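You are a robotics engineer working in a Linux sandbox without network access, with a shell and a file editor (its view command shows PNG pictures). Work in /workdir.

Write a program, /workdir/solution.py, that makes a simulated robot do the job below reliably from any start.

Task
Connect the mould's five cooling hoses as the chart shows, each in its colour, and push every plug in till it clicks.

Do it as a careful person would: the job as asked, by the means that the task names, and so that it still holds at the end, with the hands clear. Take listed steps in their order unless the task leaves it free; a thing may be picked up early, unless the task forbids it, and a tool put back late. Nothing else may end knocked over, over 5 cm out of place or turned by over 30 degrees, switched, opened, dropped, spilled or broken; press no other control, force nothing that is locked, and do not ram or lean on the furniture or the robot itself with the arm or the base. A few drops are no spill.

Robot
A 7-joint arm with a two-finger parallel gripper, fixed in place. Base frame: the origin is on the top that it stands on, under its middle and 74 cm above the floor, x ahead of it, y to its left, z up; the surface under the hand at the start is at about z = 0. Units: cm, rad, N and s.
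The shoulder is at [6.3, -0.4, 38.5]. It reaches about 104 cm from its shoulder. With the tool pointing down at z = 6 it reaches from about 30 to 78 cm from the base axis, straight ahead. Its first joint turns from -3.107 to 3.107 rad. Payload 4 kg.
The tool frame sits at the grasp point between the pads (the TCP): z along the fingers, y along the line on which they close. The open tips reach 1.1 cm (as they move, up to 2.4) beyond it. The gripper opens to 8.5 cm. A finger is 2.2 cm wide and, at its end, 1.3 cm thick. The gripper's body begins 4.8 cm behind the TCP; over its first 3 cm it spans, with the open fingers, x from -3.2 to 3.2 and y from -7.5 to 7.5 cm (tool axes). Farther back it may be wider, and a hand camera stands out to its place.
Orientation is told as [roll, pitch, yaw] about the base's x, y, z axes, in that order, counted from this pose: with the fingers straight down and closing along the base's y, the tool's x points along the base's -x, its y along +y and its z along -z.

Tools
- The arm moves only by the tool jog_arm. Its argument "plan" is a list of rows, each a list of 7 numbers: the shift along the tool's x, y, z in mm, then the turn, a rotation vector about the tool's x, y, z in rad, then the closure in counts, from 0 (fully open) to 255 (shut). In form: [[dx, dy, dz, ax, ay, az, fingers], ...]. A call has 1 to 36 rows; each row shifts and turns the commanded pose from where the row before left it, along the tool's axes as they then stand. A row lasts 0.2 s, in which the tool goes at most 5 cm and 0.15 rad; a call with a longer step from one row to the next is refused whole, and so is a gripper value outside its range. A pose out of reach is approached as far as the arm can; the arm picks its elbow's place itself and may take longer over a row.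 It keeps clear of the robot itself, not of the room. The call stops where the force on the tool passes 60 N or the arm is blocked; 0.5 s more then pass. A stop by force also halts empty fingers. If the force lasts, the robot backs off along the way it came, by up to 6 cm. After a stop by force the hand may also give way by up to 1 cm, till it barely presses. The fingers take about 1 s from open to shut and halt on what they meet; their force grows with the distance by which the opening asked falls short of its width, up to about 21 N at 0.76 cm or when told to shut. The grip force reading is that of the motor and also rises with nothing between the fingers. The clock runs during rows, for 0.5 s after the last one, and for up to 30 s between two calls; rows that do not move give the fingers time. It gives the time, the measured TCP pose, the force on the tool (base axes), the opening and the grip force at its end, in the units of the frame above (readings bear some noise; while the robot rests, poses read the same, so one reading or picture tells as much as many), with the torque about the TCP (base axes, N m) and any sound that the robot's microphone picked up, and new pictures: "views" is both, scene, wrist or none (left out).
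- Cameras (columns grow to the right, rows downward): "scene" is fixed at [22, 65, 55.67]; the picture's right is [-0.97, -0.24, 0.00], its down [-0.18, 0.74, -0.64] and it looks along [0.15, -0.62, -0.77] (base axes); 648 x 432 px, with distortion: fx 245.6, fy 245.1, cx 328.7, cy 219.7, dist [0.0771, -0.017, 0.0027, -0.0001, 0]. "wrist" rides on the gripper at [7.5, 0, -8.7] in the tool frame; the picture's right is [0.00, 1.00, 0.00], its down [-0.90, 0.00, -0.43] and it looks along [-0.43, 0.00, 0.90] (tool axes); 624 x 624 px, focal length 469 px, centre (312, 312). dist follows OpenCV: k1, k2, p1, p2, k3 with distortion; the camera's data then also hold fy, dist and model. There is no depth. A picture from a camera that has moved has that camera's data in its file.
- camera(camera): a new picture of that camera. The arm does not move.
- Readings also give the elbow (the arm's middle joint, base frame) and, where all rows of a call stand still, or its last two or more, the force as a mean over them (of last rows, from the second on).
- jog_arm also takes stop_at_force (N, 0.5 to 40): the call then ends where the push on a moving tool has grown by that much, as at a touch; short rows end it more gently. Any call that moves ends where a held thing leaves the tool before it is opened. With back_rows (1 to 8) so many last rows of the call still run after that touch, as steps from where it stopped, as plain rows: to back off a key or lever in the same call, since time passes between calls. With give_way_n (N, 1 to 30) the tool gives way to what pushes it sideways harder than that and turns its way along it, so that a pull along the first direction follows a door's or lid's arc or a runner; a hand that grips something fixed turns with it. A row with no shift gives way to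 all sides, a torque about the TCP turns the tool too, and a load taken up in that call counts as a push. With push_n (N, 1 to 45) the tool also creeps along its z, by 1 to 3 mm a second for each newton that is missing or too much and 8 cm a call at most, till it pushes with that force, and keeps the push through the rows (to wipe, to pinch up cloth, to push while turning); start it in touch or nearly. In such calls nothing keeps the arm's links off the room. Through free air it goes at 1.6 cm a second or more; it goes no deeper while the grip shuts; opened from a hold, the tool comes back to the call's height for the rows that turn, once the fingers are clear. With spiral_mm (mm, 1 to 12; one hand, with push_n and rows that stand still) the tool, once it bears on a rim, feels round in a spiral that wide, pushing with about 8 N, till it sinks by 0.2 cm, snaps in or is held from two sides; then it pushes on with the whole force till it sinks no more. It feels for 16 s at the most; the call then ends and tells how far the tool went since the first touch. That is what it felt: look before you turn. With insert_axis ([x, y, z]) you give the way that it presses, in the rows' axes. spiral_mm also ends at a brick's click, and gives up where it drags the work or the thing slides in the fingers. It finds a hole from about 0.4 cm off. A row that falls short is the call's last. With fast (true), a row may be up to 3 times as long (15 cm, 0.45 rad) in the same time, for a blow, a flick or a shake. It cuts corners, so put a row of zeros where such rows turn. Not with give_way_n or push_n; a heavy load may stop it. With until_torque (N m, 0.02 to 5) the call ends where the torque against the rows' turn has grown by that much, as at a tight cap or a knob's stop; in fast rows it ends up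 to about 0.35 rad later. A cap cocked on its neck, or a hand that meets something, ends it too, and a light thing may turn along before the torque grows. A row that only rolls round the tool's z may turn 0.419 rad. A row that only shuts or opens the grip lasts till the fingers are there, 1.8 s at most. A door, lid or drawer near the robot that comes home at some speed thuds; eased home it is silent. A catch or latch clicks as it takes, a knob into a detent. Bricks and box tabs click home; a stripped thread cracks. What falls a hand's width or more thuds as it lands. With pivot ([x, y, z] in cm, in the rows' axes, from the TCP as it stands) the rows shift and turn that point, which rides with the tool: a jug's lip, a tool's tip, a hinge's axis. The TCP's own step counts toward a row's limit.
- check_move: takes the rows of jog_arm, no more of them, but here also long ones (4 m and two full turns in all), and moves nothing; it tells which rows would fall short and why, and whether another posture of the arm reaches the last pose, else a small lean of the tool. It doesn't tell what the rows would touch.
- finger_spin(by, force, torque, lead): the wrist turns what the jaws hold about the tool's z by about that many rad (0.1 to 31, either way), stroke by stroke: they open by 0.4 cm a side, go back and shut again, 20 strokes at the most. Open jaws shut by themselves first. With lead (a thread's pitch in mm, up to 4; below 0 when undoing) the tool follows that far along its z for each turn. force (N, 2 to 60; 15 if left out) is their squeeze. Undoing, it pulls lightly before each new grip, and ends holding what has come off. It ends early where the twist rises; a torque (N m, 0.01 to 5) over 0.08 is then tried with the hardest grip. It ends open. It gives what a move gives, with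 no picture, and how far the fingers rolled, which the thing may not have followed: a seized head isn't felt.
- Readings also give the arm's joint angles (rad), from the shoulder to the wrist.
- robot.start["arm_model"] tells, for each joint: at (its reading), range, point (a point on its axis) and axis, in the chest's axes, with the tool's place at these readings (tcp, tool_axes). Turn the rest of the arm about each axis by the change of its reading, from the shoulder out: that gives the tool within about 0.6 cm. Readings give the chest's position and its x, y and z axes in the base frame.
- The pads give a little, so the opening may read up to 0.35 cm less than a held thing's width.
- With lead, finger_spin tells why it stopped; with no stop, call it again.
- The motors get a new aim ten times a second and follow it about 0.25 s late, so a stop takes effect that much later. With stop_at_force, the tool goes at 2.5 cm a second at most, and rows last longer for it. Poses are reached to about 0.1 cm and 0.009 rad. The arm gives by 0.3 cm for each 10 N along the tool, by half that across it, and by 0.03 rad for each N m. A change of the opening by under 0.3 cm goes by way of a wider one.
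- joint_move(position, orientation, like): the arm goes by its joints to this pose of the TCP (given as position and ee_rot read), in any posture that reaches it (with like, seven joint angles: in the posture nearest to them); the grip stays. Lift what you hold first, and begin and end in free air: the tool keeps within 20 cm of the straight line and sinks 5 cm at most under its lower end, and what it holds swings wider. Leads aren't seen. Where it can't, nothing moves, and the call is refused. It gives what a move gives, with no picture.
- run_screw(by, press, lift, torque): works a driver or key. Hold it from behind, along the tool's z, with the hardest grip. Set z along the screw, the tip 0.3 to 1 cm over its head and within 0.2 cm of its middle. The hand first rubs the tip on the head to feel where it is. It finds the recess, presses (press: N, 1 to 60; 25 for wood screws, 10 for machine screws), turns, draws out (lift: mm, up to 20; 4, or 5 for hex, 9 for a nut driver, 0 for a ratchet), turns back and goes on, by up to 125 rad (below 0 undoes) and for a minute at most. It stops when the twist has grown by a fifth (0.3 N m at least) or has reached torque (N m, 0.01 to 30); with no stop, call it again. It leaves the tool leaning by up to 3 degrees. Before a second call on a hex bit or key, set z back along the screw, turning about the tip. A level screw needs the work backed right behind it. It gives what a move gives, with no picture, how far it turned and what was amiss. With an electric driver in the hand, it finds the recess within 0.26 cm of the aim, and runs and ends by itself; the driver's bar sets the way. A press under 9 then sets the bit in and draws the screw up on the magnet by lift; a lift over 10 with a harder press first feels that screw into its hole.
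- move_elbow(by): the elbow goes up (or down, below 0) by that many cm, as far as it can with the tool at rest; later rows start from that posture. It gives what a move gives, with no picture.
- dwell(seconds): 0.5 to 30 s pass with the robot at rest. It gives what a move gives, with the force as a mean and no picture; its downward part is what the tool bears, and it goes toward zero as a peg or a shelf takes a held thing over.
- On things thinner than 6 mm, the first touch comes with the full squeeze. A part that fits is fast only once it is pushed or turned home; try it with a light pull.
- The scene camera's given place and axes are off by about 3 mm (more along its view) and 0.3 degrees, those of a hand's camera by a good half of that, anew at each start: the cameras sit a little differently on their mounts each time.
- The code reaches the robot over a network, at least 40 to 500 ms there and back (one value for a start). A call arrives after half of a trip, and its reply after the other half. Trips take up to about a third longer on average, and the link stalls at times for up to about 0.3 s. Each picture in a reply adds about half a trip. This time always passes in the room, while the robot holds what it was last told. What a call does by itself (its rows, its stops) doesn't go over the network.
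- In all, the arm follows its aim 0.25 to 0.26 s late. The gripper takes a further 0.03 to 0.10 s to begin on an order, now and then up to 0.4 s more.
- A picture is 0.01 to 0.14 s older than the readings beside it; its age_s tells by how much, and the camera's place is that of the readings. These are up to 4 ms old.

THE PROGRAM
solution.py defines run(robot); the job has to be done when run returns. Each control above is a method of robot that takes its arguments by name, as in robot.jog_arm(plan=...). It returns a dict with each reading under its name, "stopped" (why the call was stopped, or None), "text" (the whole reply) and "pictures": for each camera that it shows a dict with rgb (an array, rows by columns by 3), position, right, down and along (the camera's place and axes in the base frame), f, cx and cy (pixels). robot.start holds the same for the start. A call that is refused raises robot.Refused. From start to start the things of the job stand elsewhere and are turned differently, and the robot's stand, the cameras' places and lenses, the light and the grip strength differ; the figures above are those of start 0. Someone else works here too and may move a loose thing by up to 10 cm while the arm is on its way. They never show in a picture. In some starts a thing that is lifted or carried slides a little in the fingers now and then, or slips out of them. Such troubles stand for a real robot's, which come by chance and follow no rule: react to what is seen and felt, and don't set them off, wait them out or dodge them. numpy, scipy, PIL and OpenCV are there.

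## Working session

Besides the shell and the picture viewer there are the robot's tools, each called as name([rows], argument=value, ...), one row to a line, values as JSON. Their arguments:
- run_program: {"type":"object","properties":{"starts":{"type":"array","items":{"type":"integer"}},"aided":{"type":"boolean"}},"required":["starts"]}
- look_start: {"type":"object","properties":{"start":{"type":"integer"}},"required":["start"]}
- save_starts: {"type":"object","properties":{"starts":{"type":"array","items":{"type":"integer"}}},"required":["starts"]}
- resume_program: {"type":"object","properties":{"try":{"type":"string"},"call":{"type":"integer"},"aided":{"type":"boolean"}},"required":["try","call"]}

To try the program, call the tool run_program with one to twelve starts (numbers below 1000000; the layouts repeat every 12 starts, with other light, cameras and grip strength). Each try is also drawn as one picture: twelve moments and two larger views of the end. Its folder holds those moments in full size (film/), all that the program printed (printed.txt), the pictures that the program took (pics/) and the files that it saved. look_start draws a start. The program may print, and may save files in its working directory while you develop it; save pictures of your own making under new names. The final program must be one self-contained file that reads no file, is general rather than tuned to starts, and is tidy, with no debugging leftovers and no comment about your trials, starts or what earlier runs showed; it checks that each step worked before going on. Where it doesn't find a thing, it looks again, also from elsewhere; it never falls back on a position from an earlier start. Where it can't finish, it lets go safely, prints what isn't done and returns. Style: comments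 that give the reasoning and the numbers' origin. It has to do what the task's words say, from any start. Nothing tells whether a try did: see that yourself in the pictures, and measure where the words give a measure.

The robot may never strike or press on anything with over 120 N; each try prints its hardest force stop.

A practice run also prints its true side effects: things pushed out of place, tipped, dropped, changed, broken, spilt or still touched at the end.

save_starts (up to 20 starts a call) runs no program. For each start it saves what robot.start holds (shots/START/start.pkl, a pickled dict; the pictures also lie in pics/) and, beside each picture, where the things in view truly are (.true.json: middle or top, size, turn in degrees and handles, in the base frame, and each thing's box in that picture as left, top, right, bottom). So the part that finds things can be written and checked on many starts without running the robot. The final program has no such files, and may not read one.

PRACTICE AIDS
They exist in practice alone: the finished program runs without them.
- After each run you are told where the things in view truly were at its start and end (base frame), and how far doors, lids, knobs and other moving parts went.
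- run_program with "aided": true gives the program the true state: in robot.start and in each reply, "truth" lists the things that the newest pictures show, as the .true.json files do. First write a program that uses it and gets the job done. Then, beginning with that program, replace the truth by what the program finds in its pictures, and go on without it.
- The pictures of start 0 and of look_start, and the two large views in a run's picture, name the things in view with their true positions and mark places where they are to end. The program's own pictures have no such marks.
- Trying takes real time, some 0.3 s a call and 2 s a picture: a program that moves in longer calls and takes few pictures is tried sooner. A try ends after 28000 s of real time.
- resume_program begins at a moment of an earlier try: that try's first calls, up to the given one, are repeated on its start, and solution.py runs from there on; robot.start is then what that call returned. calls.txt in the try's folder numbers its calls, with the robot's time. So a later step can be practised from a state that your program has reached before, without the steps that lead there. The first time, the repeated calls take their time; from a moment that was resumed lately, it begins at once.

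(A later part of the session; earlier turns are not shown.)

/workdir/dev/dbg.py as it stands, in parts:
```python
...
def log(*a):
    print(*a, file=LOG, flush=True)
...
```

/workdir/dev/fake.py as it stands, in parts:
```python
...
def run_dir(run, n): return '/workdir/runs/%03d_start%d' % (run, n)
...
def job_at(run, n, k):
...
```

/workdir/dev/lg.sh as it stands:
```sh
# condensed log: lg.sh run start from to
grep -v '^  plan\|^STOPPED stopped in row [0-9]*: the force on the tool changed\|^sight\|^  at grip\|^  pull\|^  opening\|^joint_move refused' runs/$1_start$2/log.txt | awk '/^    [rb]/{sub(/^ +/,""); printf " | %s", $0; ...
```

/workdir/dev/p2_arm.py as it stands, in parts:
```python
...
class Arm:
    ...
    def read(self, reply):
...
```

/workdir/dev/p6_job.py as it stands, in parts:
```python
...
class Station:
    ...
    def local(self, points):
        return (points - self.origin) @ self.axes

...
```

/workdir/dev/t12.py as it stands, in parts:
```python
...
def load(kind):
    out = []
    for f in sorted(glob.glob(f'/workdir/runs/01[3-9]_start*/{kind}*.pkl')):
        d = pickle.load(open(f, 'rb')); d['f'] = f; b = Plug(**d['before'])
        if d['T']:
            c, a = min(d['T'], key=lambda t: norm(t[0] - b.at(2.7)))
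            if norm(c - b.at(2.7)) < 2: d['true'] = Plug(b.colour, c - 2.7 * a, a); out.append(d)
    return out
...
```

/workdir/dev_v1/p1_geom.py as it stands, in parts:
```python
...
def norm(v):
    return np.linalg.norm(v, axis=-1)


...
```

```bash
cd /workdir; ls runs | tail -30; ls runs/012_start0 | head -80; sh dev/lg.sh 012 0 1 80 220
```

```text
007_start0
008_start0
008_start8
009_start1
009_start10
009_start11
009_start2
009_start3
009_start4
009_start5
009_start6
009_start7
009_start9
010_start10
010_start6
011_start4
011_start6
012_start0
012_start10
013_start1
013_start11
013_start2
013_start3
013_start4
013_start5
013_start6
013_start7
013_start8
013_start9
014_start9
calls.txt
film
film.png
log.txt
pics
printed.txt
solution.py
survey01.jpg
survey01.pkl
survey02.jpg
survey02.pkl
survey03.jpg
survey03.pkl
survey04.jpg
survey04.pkl
survey05.jpg
survey05.pkl
survey06.jpg
survey06.pkl
survey07.jpg
survey07.pkl
survey08.jpg
survey08.pkl
survey09.jpg
survey09.pkl
survey10.jpg
survey10.pkl
survey11.jpg
survey11.pkl
survey12.jpg
survey12.pkl
survey13.jpg
survey13.pkl
survey14.jpg
survey14.pkl
survey15.jpg
survey15.pkl
survey16.jpg
survey16.pkl
survey17.jpg
survey17.pkl
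survey18.jpg
survey18.pkl
survey19.jpg
survey19.pkl
survey20.jpg
survey20.pkl
survey21.jpg
survey21.pkl
survey22.jpg
survey22.pkl
survey23.jpg
survey23.pkl
survey24.jpg
survey24.pkl
survey25.jpg
survey25.pkl
survey26.jpg
survey26.pkl

calibrate 47 47 rms 0.18 err [-0.05 -0.08 0.14] [-1.77 0.64 1.55] dz 0.00
survey 1 7 views | red 0.10 [-37 13 1] 0.86 [18 7 1] 0.93 | red 0.16 [12 22 1] 0.86 [-43 25 2] 0.84 | blue 0.13 [12 26 1] 0.91 [-34 17 1] 0.78 | blue 0.13 [ 5 18 1] 0.86 [-42 18 1] 0.88 | black 0.20 [2 8 1] 0.73 [-29 9 1
CONNECT blue 1 B
 close score 0.89 moved [-0.03 -0. 0.03] [-0.01 0. 0.01] 
 held score 0.88 moved [0.07 0.02 0.17] [ 0.02 -0.01 -0.02] 
 hover true tip [-0. 0.06 0.4 ] thought [0. 0.01 0.35]
 poke 0.0 [-0.03 -0.03 -0.84] [0.5 0.5 8.1] False
 push [-0.01 -0.16 -1.72] [-0.2 -0.9 1.3] snap True
survey 2 4 views | red 0.18 [12 22 1] 0.88 [-43 26 1] 0.72 | red 0.15 [-37 13 1] 0.84 [18 7 1] 0.82 | blue 0.15 [12 25 1] 0.87 [-31 21 1] 0.87 | blue 0.23 B [ 4 20 1] 0.70 | black 0.23 [2 8 1] 0.67 [-29 9 1] 0.72
 shift blue price 0.7 1.6 [-4.05 16.3 4.54] -> [-1.02 12.86 4.54]
SHIFT blue
survey 3 4 views | red 0.15 [-36 13 1] 0.86 [18 7 1] 0.79 | red 0.19 [-43 25 2] 0.86 [12 21 1] 0.82 | blue 0.15 [12 25 1] 0.87 [-31 21 1] 0.83 | blue 0.20 B [ 4 21 2] 0.79 | black 0.24 [-29 9 1] 0.76 [2 8 1] 0.67
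CONNECT blue 1 3
 close score 0.82 moved [ 0.05 -0.06 0.03] [-0. 0. 0.01] 
 held score 0.93 moved [ 0.13 -0.02 -0.13] [ 0.03 -0. -0.04] 
 hover true tip [-0.02 -0.16 0.5 ] thought [-0.02 -0.02 0.45]
 poke 0.0 [-0.04 -0.03 -0.08] [0.2 0. 1.5] True
 hover true tip [-0.02 -0.07 0.51] thought [0. 0.22 0.38]
 poke -0.22 [-0.04 0.21 -0.79] [-0.9 -1.3 4.6] False
 push [-0.04 0.19 -1.61] [-0.9 -0.7 0.5] snap True
survey 4 4 views | red 0.19 [-43 25 2] 0.84 [12 21 1] 0.83 | red 0.14 [18 7 1] 0.78 [-36 13 1] 0.87 | blue 0.21 3 B | blue 0.14 [-31 21 1] 0.79 [12 25 1] 0.87 | black 0.21 [2 8 1] 0.70 [-29 9 1] 0.73
CONNECT red 1 5
 close score 0.90 moved [0.04 0.05 0.02] [-0.01 -0. 0.01] 
 held score 0.77 moved [0.01 0.03 0.17] [ 0.02 0. -0.02] 
 hover true tip [ 0.09 -0.06 0.5 ] thought [ 0.01 -0.03 0.48]
 poke 0.0 [-0.02 -0.07 -0.77] [-3.3 1.4 6.8] False
 push [ 0.02 -0.14 -1.6 ] [-1. -0.3 0.4] snap True
survey 5 4 views | red 0.24 5 [33 5 1] 0.91 | red 0.15 [12 21 1] 0.83 [-43 26 1] 0.77 | blue 0.13 [-31 21 1] 0.89 [12 25 1] 0.85 | black 0.21 [-29 9 1] 0.70 [2 8 1] 0.71
survey 6 7 views | red 0.16 5 [33 5 1] 0.91 | red 0.15 [-43 26 1] 0.80 [12 21 1] 0.86 | blue 0.22 3 B | blue 0.13 [-31 21 1] 0.87 [12 25 1] 0.86 | black 0.20 [2 8 1] 0.74 [-29 9 1] 0.74
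CONNECT red 1 D
 close score 0.93 moved [-0.11 0.02 0.01] [-0. -0. 0.01] 
 held score 0.94 moved [ 0.14 0.04 -0.17] [ 0.06 0. -0.09] 
 hover true tip [-0. -0.45 0.51] thought [ 0.02 -0.08 0.4 ]
 poke 0.0 [ 0.05 -0.03 -0.06] [-0.4 -0.4 1.1] True
 hover true tip [-0. -0.35 0.52] thought [0.01 0.2 0.41]
 poke -0.22 [ 0.01 0.18 -0.11] [-0.1 0.3 0.7] True
 hover true tip [-0. -0.65 0.41] thought [-0.04 -0.25 0.3 ]
 poke 0.22 [-0.04 -0.24 -0.05] [0.4 0.7 1.3] True
 hover true tip [-0. 0.05 0.41] thought [-0.01 0.45 0.33]
 poke -0.44 [-0.08 0.45 -0.79] [0. 1. 0.8] True
 push [-0.09 0.27 -1.44] [-0.5 -0.6 1. ] snap True
survey 7 4 views | red 0.16 [-43 26 1] 0.75 [12 21 1] 0.84 | blue 0.13 [-31 21 1] 0.87 [12 25 1] 0.86 | black 0.21 [2 8 1] 0.72 [-29 9 1] 0.72
survey 8 7 views | red 0.19 5 D | red 0.16 [12 21 1] 0.86 [-43 26 1] 0.75 | blue 0.24 3 B | blue 0.15 [12 25 1] 0.85 [-31 21 1] 0.86 | black 0.20 [2 8 1] 0.74 [-29 9 1] 0.76
 shift red price 0.4 0.4 [-15.76 23.08 2.72] -> [-9.72 20.07 3.4 ]
CONNECT red 1 C
 close score 0.90 moved [-0.01 -0.02 -0.01] [-0. 0. 0.] 
 held score 0.86 moved [0.07 0.05 0.1 ] [ 0.02 -0. -0.02] 
 hover true tip [0. 0.07 0.4 ] thought [0.05 0.06 0.44]
 poke 0.0 [-0.02 0.01 -0.8 ] [-3.2 0. 6.8] False
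 push [-0.02 -0.08 -1.52] [-2.8 -0.3 0.8] snap True
survey 9 4 views | red 0.25 C [11 23 1] 0.77 | blue 0.29 3 B | blue 0.18 [-32 21 1] 0.84 [11 26 1] 0.86 | black 0.26 [-29 9 1] 0.60 [2 8 1] 0.69
survey 10 7 views | red 0.20 D 5 | red 0.25 C [11 23 1] 0.81 | blue 0.24 3 B | blue 0.19 [-32 21 1] 0.84 [11 26 1] 0.86 | black 0.25 [-29 9 1] 0.65 [2 8 1] 0.72
 shift red price 0.4 1.8 [-1.15 20.28 3.69] -> [ 1.48 15.39 3.69]
SHIFT red
survey 11 4 views | red 0.18 C [13 19 1] 0.88 | blue 0.22 3 B | blue 0.16 [15 18 1] 0.85 [-31 20 1] 0.83 | black 0.26 [-29 9 1] 0.71 [2 8 1] 0.67
survey 12 7 views | red 0.19 5 D | red 0.18 C [13 19 1] 0.89 | blue 0.24 3 B | blue 0.18 [15 18 1] 0.87 [-31 20 1] 0.84 | black 0.26 [2 8 1] 0.70 [-29 9 1] 0.73
 shift red price 3.9 1.1 [ 6.94 16.34 3.52] -> [ 4.06 22.17 3.52]
SHIFT red
survey 13 4 views | red 0.18 C [ 9 26 1] 0.89 | blue 0.24 3 B | blue 0.14 [-31 20 1] 0.84 [15 18 1] 0.87 | black 0.24 [2 8 1] 0.74 [-29 9 1] 0.72
survey 14 7 views | red 0.18 5 D | red 0.19 C [ 9 26 1] 0.88 | blue 0.23 3 B | blue 0.17 [15 18 1] 0.88 [-31 20 1] 0.84 | black 0.24 [2 8 1] 0.75 [-29 9 1] 0.75
CONNECT red 1 2
 close score 0.94 moved [-0.02 -0.03 -0.03] [-0. -0.01 0. ] 
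 held score 0.78 moved [-0.03 0.04 0.04] [ 0.01 0.01 -0.01] 
 hover true tip [0.08 0.14 0.4 ] thought [0.03 0.01 0.37]
 poke 0.0 [-0.11 -0.04 -0.78] [-2.2 -0.6 7.2] False
 push [-0.1 -0.04 -1.61] [-0.6 -0.9 1. ] snap True
survey 15 4 views | red 0.21 2 C | blue 0.26 B 3 | blue 0.13 [-31 20 1] 0.81 [15 18 1] 0.85 | black 0.19 [2 8 1] 0.74 [-29 9 1] 0.73
survey 16 7 views | red 0.21 5 D | red 0.18 2 C | blue 0.29 3 B | blue 0.14 [15 18 1] 0.88 [-31 20 1] 0.81 | black 0.19 [2 8 1] 0.75 [-29 9 1] 0.74
CONNECT blue 1 A
 close score 0.89 moved [0.08 0.02 0.11] [-0. -0. 0.] 
 held score 0.83 moved [0.09 0.02 0.08] [ 0.02 0.01 -0.02] 
 hover true tip [0. 0.06 0.5 ] thought [0. 0.04 0.45]
 poke 0.0 [-0.08 0.02 -0.78] [-2.7 0.3 7.1] False
 push [-0.06 -0.06 -1.53] [-0.9 -0.4 0.6] snap True
survey 17 4 views | red 0.29 2 C | blue 0.17 A [ 9 19 1] 0.88 | black 0.26 [2 8 1] 0.58 [-29 9 1] 0.73
survey 18 7 views | red 0.19 5 D | red 0.18 2 C | blue 0.29 B 3 | blue 0.21 A [ 9 19 1] 0.87 | black 0.25 [2 8 1] 0.62 [-29 9 1] 0.75
CONNECT blue 1 6
 close score 0.93 moved [-0.02 -0.04 -0.02] [-0.01 -0. 0.01] 
 held score 0.77 moved [-0.01 0.07 0.09] [ 0. 0.02 -0. ] 
```

View /workdir/start0/pics/000_scene.png

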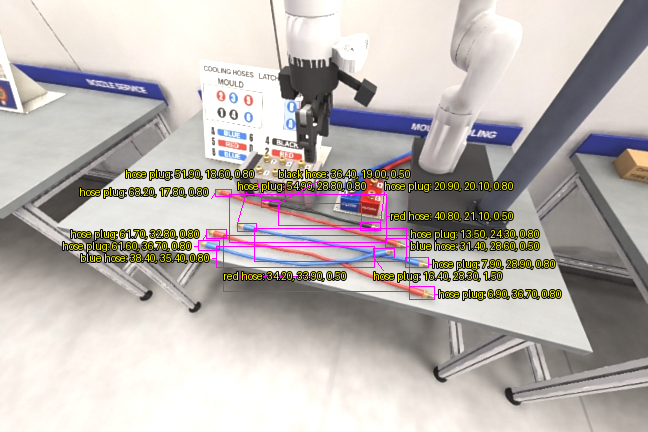

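View /workdir/runs/012_start0/film.png

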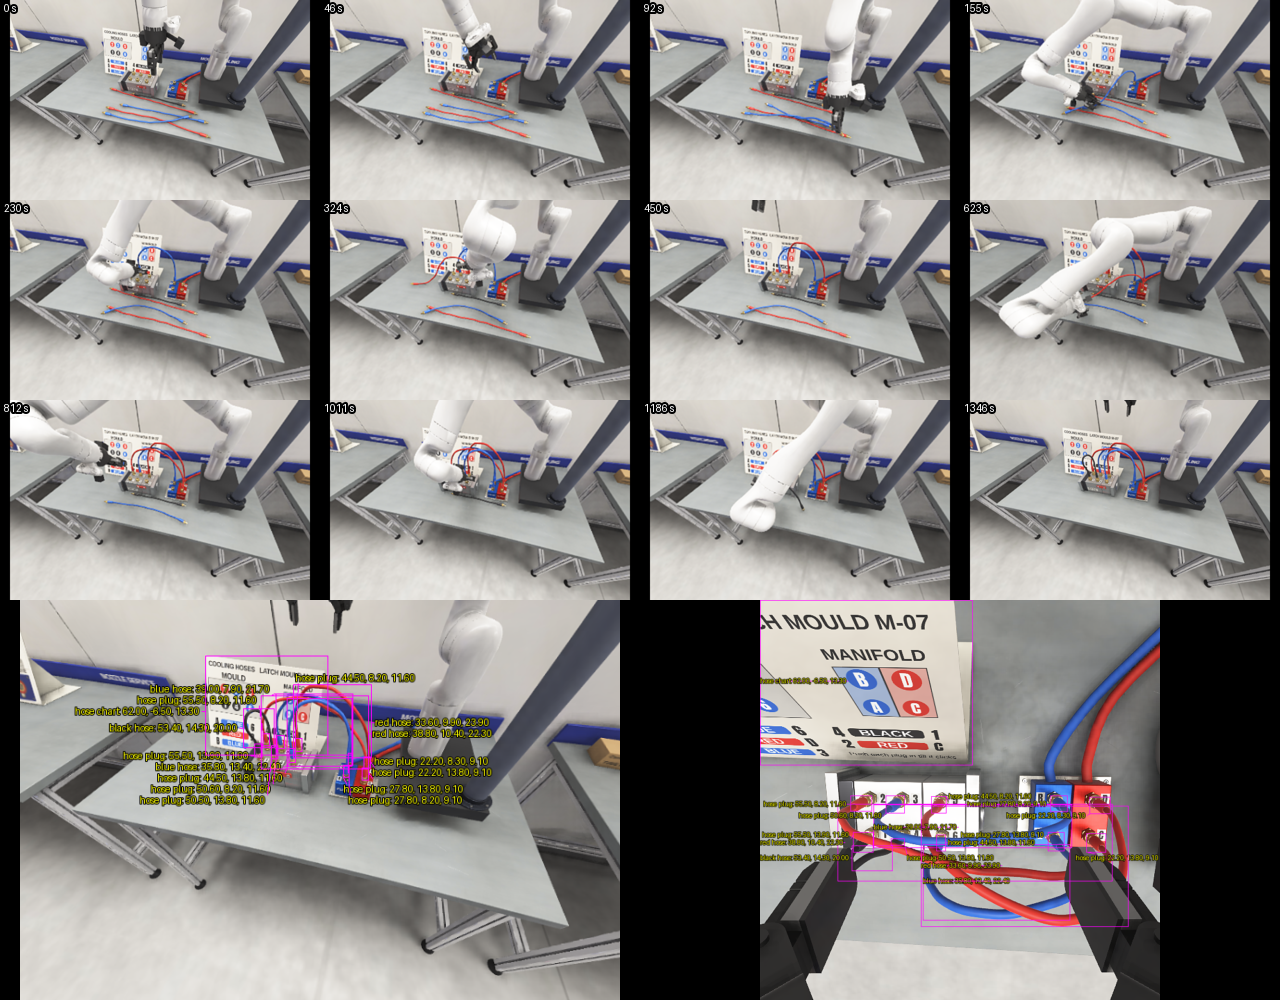

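```bash
cd /workdir; for s in 1 2 4 5 6 7 8 9; do echo "== $s"; sh dev/lg.sh 013 $s 1 400 400 | grep -v '^ close\|^ held\|^ poke\|^ push\|^ shift\|^calib' | sed -e 's/ 0\.[0-9][0-9]//g' | awk '/^survey/{next} {printf "%s; ", $0}' | cut -c1-900; echo; done
```

```text
== 1
; CONNECT red 0 5; TROUBLE there is no clear way for the arm; CONNECT red 0 5; TROUBLE there is no clear way for the arm; CONNECT red 0 5; TROUBLE there is no clear way for the arm; CONNECT red 0 5; TROUBLE there is no clear way for the arm; HEARD thud at 433.6; CONNECT blue 1 B; TROUBLE there is no clear way for the arm; CONNECT red 1 D; SHIFT red; TROUBLE the next hose isn't plainly seen; TROUBLE the next hose isn't plainly seen; TROUBLE the next hose isn't plainly seen; TROUBLE the next hose isn't plainly seen; no way to look from [-27. 3. 55.]; TROUBLE the next hose isn't plainly seen; TROUBLE the next hose isn't plainly seen; CONNECT red 1 5; TROUBLE there is no clear way for the arm; TROUBLE the next hose isn't plainly seen; TROUBLE the next hose isn't plainly seen; TROUBLE the next hose isn't plainly seen; TROUBLE the next hose isn't plainly seen; TROUBLE the next hose isn't plain

== 2
; CONNECT red 1 5; SHIFT red; CONNECT red 1 D; CONNECT blue 0 B; CONNECT blue 1 3; CONNECT red 0 2; CONNECT red 1 C; CONNECT blue 0 A; TROUBLE there is no clear way for the arm; CONNECT blue 1 6; CONNECT blue 1 A; SHIFT black; CONNECT black 1 4; TROUBLE there is no clear way for the arm; HEARD thud, thud at 899.6; TROUBLE the next hose isn't plainly seen; TROUBLE the next hose isn't plainly seen; TROUBLE the next hose isn't plainly seen; TROUBLE the next hose isn't plainly seen; TROUBLE the next hose isn't plainly seen; TROUBLE the next hose isn't plainly seen; TROUBLE the next hose isn't plainly seen; TROUBLE the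 next hose isn't plainly seen; TROUBLE the next hose isn't plainly seen; TROUBLE the next hose isn't plainly seen; TROUBLE the next hose isn't plainly seen; TROUBLE the next hose isn't plainly seen; TROUBLE the next hose isn't plainly seen; TROUBLE the next hose isn't plainly se

== 4
; no way to look from [-27. 3. 55.]; CONNECT red 0 D; TROUBLE there is no clear way for the arm; HEARD thud at 85.5; CONNECT blue 0 B; TROUBLE there is no clear way for the arm; CONNECT blue 0 B; TROUBLE there is no clear way for the arm; CONNECT blue 1 3; no way to look from [-26. 33. 44.]; CONNECT blue 1 B; TROUBLE the arm refused a move; no way to look from [-27. 3. 55.]; CONNECT blue 1 B; no way to look from [-27. 3. 55.]; CONNECT red 0 5; no way to look from [-26. 33. 44.]; no way to look from [-10. 18. 60.]; no way to look from [22. 14. 48.]; CONNECT red 1 D; TROUBLE there is no clear way for the arm; no way to look from [-27. 3. 55.]; CONNECT red 1 D; no way to look from [-27. 3. 55.]; CONNECT red 1 C; TROUBLE there is no clear way for the arm; no way to look from [-27. 3. 55.]; CONNECT red 1 C; TROUBLE there is no clear way for the arm; no way to look from [-27. 3. 55.]; CONNECT 

== 5
; CONNECT red 0 5; TROUBLE the next hose isn't plainly seen; TROUBLE the next hose isn't plainly seen; TROUBLE the next hose isn't plainly seen; TROUBLE the next hose isn't plainly seen; TROUBLE the next hose isn't plainly seen; TROUBLE the next hose isn't plainly seen; TROUBLE the next hose isn't plainly seen; TROUBLE the next hose isn't plainly seen; TROUBLE the next hose isn't plainly seen; TROUBLE the next hose isn't plainly seen; TROUBLE the next hose isn't plainly seen; TROUBLE the next hose isn't plainly seen; TROUBLE the next hose isn't plainly seen; TROUBLE the next hose isn't plainly seen; TROUBLE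 the next hose isn't plainly seen; TROUBLE the next hose isn't plainly seen; TROUBLE the next hose isn't plainly seen; TROUBLE the next hose isn't plainly seen; TROUBLE the next hose isn't plainly seen; TROUBLE the next hose isn't plainly seen; TROUBLE the next hose isn't plainly seen;

== 6
; CONNECT blue 0 3; no way to look from [-26. 33. 44.]; CONNECT blue 1 B; TROUBLE there is no clear way for the arm; no way to look from [-26. 33. 44.]; CONNECT blue 1 B; TROUBLE there is no clear way for the arm; CONNECT blue 1 B; TROUBLE there is no clear way for the arm; SHIFT blue; TROUBLE there is no clear way for the arm; no way to look from [-26. 33. 44.]; CONNECT blue 1 B; TROUBLE there is no clear way for the arm; CONNECT blue 1 B; no way to look from [-26. 33. 44.]; CONNECT red 0 D; TROUBLE there is no clear way for the arm; HEARD thud at 620.3; CONNECT red 0 D; TROUBLE there is no clear way for the arm; HEARD thud at 705.2; CONNECT red 1 D; TROUBLE the plug lies too tight; CONNECT red 0 5; TROUBLE there is no clear way for the arm; no way to look from [-26. 33. 44.]; SHIFT red; TROUBLE there is no clear way for the arm; no way to look from [-26. 33. 44.]; SHIFT red; no way to 

== 7
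; CONNECT blue 1 3; CONNECT blue 1 B; TROUBLE there is no clear way for the arm; HEARD thud at 172.9; CONNECT blue 1 B; CONNECT red 0 D; TROUBLE there is no clear way for the arm; CONNECT red 1 5; CONNECT red 1 D; CONNECT red 0 C; TROUBLE there is no clear way for the arm; CONNECT red 1 2; TROUBLE the plug lies too tight; CONNECT red 0 C; TROUBLE there is no clear way for the arm; SHIFT red; CONNECT red 1 2; SHIFT red; no way to look from [-26. 33. 44.]; CONNECT red 1 C; TROUBLE the plug lies too tight; CONNECT red 1 C; TROUBLE there is no clear way for the arm; CONNECT red 1 C; TROUBLE there is no clear way for the arm; CONNECT red 1 C; TROUBLE there is no clear way for the arm; SHIFT red; CONNECT red 1 C; TROUBLE something is in the fingers' way; CONNECT red 1 C; TROUBLE the plug isn't where it was; no way to look from [-26. 33. 44.]; CONNECT red 1 C; TROUBLE the plug didn't click in s

== 8
; CONNECT red 1 5; CONNECT red 1 D; CONNECT blue 1 3; CONNECT blue 1 B; CONNECT red 1 C; CONNECT red 1 2; CONNECT blue 1 6; CONNECT blue 1 A; CONNECT black 0 1; TROUBLE the next hose isn't plainly seen; TROUBLE the next hose isn't plainly seen; TROUBLE the next hose isn't plainly seen; TROUBLE the next hose isn't plainly seen; TROUBLE the next hose isn't plainly seen; TROUBLE the next hose isn't plainly seen; TROUBLE the next hose isn't plainly seen; TROUBLE the next hose isn't plainly seen; TROUBLE the next hose isn't plainly seen; TROUBLE the next hose isn't plainly seen; TROUBLE the next hose isn't plainly seen; TROUBLE the next hose isn't plainly seen; TROUBLE the next hose isn't plainly seen; TROUBLE the next hose isn't plainly seen; TROUBLE the next hose isn't plainly seen; TROUBLE the next hose isn't plainly seen; TROUBLE the next hose isn't plainly seen; TROUBLE the next hose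 isn

== 9
; no way to look from [-27. 3. 55.]; CONNECT red 0 5; no way to look from [-27. 3. 55.]; CONNECT red 1 D; TROUBLE the plug isn't where it was; no way to look from [-27. 3. 55.]; CONNECT red 1 D; CONNECT blue 1 3; HEARD pop at 333.8; no way to look from [-27. 3. 55.]; TROUBLE the next hose isn't plainly seen; no way to look from [-27. 3. 55.]; TROUBLE the next hose isn't plainly seen; no way to look from [-27. 3. 55.]; TROUBLE the next hose isn't plainly seen; no way to look from [-27. 3. 55.]; no way to look from [ 5. 3. 55.]; TROUBLE the next hose isn't plainly seen; no way to look from [-27. 3. 55.]; no way to look from [ 5. 3. 55.]; TROUBLE the next hose isn't plainly seen; no way to look from [-27. 3. 55.]; TROUBLE the next hose isn't plainly seen; no way to look from [-27. 3. 55.]; TROUBLE the next hose isn't plainly seen; no way to look from [-27. 3. 55.]; TROUBLE the next hose isn
```

```bash
cd /workdir/dev; cat > t13.py <<'EOF'
exec(open('/workdir/dev/fake.py').read())
import sys
for run, n in [(13, s) for s in (1,2,3,4,5,6,7,8,9,11)]:
    D = run_dir(run, n); k = 0; sv = 0; ev = None
    for l in open(D + '/log.txt'):
        if l.startswith('survey'):
            sv = int(l.split()[1])
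            if ev and ev.get('snap') and 'R' in ev:
                a = pickle.load(open(D + '/survey%02d.pkl' % ev['sv'], 'rb')); b = pickle.load(open(D + '/survey%02d.pkl' % sv, 'rb'))
                o, ax, yaw = a['frame']; L = lambda x: (np.array(x) - o) @ ax
                c = pickle.load(open(D + '/close%02d.pkl' % ev['k'], 'rb'))['seen']
                H = min([(norm(p['back'] - c['back']), i, j) for i, h in enumerate(a['hoses']) for j, p in enumerate(h[1])]); h = a['hoses'][H[1]]
                far = h[1][1 - H[2]]
                if not far['socket']:
                    m = L(a['sockets'][ev['name']]); side = -ev['R'][:, 2] @ ax; ang = lambda v: int(np.degrees(np.arctan2(v[1], v[0])))
                    hb = [x for x in b['hoses'] if x[1][0]['socket'] == ev['name']]
                    s = ''
                    if hb:
                        t = hb[0][1][1]; s = f"after {L(t['back']).round()} brg {ang(L(t['back']) - m)} r {norm((L(t['back']) - m)[:2]):.0f} axis {ang(t['axis'] @ ax)} z{t['axis'][2]:.1f} pr {hb[0][2]:.2f} {t['score']:.2f}"
                    print(n, ev['col'], ev['name'], 'from', L(c['back']).round()[:2], 'tail', L(far['back']).round()[:2], 'brg', ang(L(far['back']) - m), 'r %.0f' % norm((L(far['back']) - m)[:2]), 'hand', ang(side), s)
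            ev = None
        if l.startswith('CONNECT'): ev = dict(sv=sv, col=l.split()[1], name=l.split()[3])
        if l.startswith('  close'): k += 1; ev['k'] = k
        if l.startswith('  held'): k += 1; ev['R'] = pickle.load(open(D + '/held%02d.pkl' % k, 'rb'))['R']
        if l.startswith(('  push', '  poke')) and 'snap' in l: ev['snap'] = 1
    j = job_at(run, n, 1); print('   robot', n, j.station.local(np.zeros(3)).round(), 'yaw %.0f' % np.degrees(j.station.yaw))
EOF
OMP_NUM_THREADS=1 python3 t13.py
```

```text
1 red D from [-41.  26.] tail [-2. 10.] brg 26 r 29 hand 105 after [-2. 15.  1.] brg 34 r 31 axis 24 z0.0 pr 0.23 0.87
   robot 1 [-60.  -6.   0.] yaw 45
2 red 5 from [-29.  15.] tail [21. 10.] brg 26 r 29 hand 134 after [30. 10.  1.] brg 19 r 37 axis 32 z-0.0 pr 0.20 0.89
2 blue B from [ 6. 18.] tail [-35.  10.] brg 134 r 18 hand 89 after [-46.   8.   2.] brg 155 r 26 axis 97 z-0.3 pr 0.28 0.77
2 red 2 from [21. 12.] tail [-28.  19.] brg 146 r 40 hand 104 after [-28.  19.   1.] brg 146 r 40 axis 142 z-0.0 pr 0.20 0.85
2 blue 6 from [14. 26.] tail [-28.  24.] brg 135 r 31 hand 104 after [-30.  21.   2.] brg 142 r 30 axis 127 z-0.3 pr 0.20 0.81
   robot 2 [-60. -21.   0.] yaw -0
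3 blue 3 from [ 7. 26.] tail [-35.  26.] brg 140 r 45 hand 74 after [-24.  21.   3.] brg 135 r 35 axis 144 z-0.5 pr 0.21 0.77
3 red 5 from [-27.  12.] tail [23. 14.] brg 30 r 33 hand 105 after [29. 16.  1.] brg 28 r 39 axis 37 z0.0 pr 0.24 0.55
3 red C from [-28.  22.] tail [22. 20.] brg 18 r 52 hand 90 after [10. 17.  1.] brg 20 r 40 axis 21 z0.0 pr 0.20 0.89
3 blue 6 from [-38.   9.] tail [3. 7.] brg 24 r 10 hand 105 after [-25.   3.  51.] brg 179 r 20 axis 171 z0.8 pr 0.55 0.00
3 black 1 from [ 9. 14.] tail [-16.  16.] brg 148 r 26 hand 89 after [-8. 11.  6.] brg 146 r 16 axis 124 z-1.0 pr 0.34 0.61
   robot 3 [-65.  14.   0.] yaw 45
4 blue 3 from [-25.  17.] tail [15.  9.] brg 38 r 19 hand 135 after [22. 11.  1.] brg 32 r 26 axis -12 z0.0 pr 0.25 0.91
4 red 5 from [17. 15.] tail [-32.  11.] brg 152 r 30 hand 89 after [-42.  13.   2.] brg 157 r 39 axis 148 z-0.1 pr 0.26 0.87
4 red 2 from [-32. -17.] tail [-30.   8.] brg 162 r 37 hand 105 after [-26.   3.  49.] brg 170 r 32 axis -145 z1.0 pr 0.47 0.00
4 blue 6 from [12. 24.] tail [-29.  24.] brg 137 r 32 hand 74 after [-20.  19.   2.] brg 131 r 22 axis 67 z-0.3 pr 0.27 0.87
4 black 4 from [ 6. 15.] tail [-19.  18.] brg 141 r 25 hand 89 after [-11.  12.   6.] brg 140 r 15 axis 109 z-1.0 pr 0.32 0.54
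   robot 4 [-65.  -6.   0.] yaw 45
5 red 5 from [-29.  14.] tail [20. 12.] brg 30 r 30 hand 105 after [-27.   3.  57.] brg 165 r 22 axis -141 z0.9 pr 0.60 0.00
   robot 5 [-60.   9.   0.] yaw 45
6 blue 3 from [ 8. 17.] tail [-34.  17.] brg 149 r 40 hand 75 after [-25.  14.   3.] brg 146 r 31 axis 133 z-0.4 pr 0.20 0.82
6 red 5 from [18. 23.] tail [-29.   9.] brg 154 r 26 hand 89 after [-36. -13.   1.] brg -161 r 32 axis -89 z-0.1 pr 0.54 0.00
   robot 6 [-55.  -1.   0.] yaw 45
7 blue 3 from [18. 23.] tail [-24.  24.] brg 131 r 36 hand 90 after [-22.  20.   3.] brg 134 r 32 axis 130 z-0.5 pr 0.20 0.81
7 red 5 from [ 6. 10.] tail [-43.  14.] brg 155 r 41 hand 89 after [-42.  13.   1.] brg 156 r 40 axis 162 z-0.0 pr 0.21 0.81
7 red 2 from [12. 20.] tail [-36.   9.] brg 164 r 43 hand 105 after [-34.   8.   1.] brg 164 r 40 axis 171 z-0.0 pr 0.22 0.74
   robot 7 [-65.  -6.   0.] yaw 45
8 red 5 from [ 8. 24.] tail [-40.  20.] brg 147 r 42 hand 89 after [-38.  17.   1.] brg 148 r 38 axis 133 z-0.1 pr 0.19 0.86
8 blue 3 from [20. 19.] tail [-21.  24.] brg 128 r 34 hand 75 after [-21.  20.   3.] brg 132 r 31 axis 123 z-0.5 pr 0.19 0.83
8 red C from [-39.   6.] tail [10. 12.] brg 14 r 39 hand 90 after [12. 15.  1.] brg 16 r 42 axis 15 z0.0 pr 0.19 0.89
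8 blue 6 from [ 1. 17.] tail [-40.  14.] brg 162 r 36 hand 89 after [-33.  12.   3.] brg 161 r 29 axis 148 z-0.5 pr 0.20 0.82
8 black 1 from [-24.  11.] tail [-2.  6.] brg 154 r 8 hand 90 after [ 5.  3. 40.] brg 161 r 1 axis -68 z1.0 pr 0.56 0.00
   robot 8 [-55.  -1.   0.] yaw 315
9 red 5 from [ 8. 21.] tail [-42.  23.] brg 144 r 45 hand 90 after [-37.  22.   3.] brg 141 r 40 axis 151 z-0.4 pr 0.25 0.80
9 blue 3 from [-20.  23.] tail [22. 26.] brg 53 r 35 hand 105 after [ 4.  2. 55.] brg 51 r 6 axis -34 z1.0 pr 0.67 0.00
   robot 9 [-65.   4.   0.] yaw 315
11 blue B from [-32.  24.] tail [ 9. 24.] brg 40 r 41 hand 105 after [ 1. 20.  2.] brg 43 r 33 axis 43 z-0.3 pr 0.18 0.88
11 red 5 from [17. 11.] tail [-32.  11.] brg 153 r 30 hand 75 after [-42.  13.   1.] brg 156 r 40 axis 165 z0.0 pr 0.20 0.84
11 red C from [-25.  14.] tail [24. 20.] brg 18 r 54 hand 89 after [10. 18.  1.] brg 21 r 41 axis 22 z-0.0 pr 0.16 0.89
11 blue A from [-19.  11.] tail [  4. -10.] brg -25 r 29 hand 89 after [ 4. -9.  3.] brg -24 r 28 axis -90 z-0.9 pr 0.41 0.00
11 black 1 from [-20.  20.] tail [2. 8.] brg 121 r 7 hand 90 after [ 3.  3. 39.] brg 178 r 2 axis -4 z1.0 pr 0.53 0.00
   robot 11 [45. 14.  0.] yaw 180
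```

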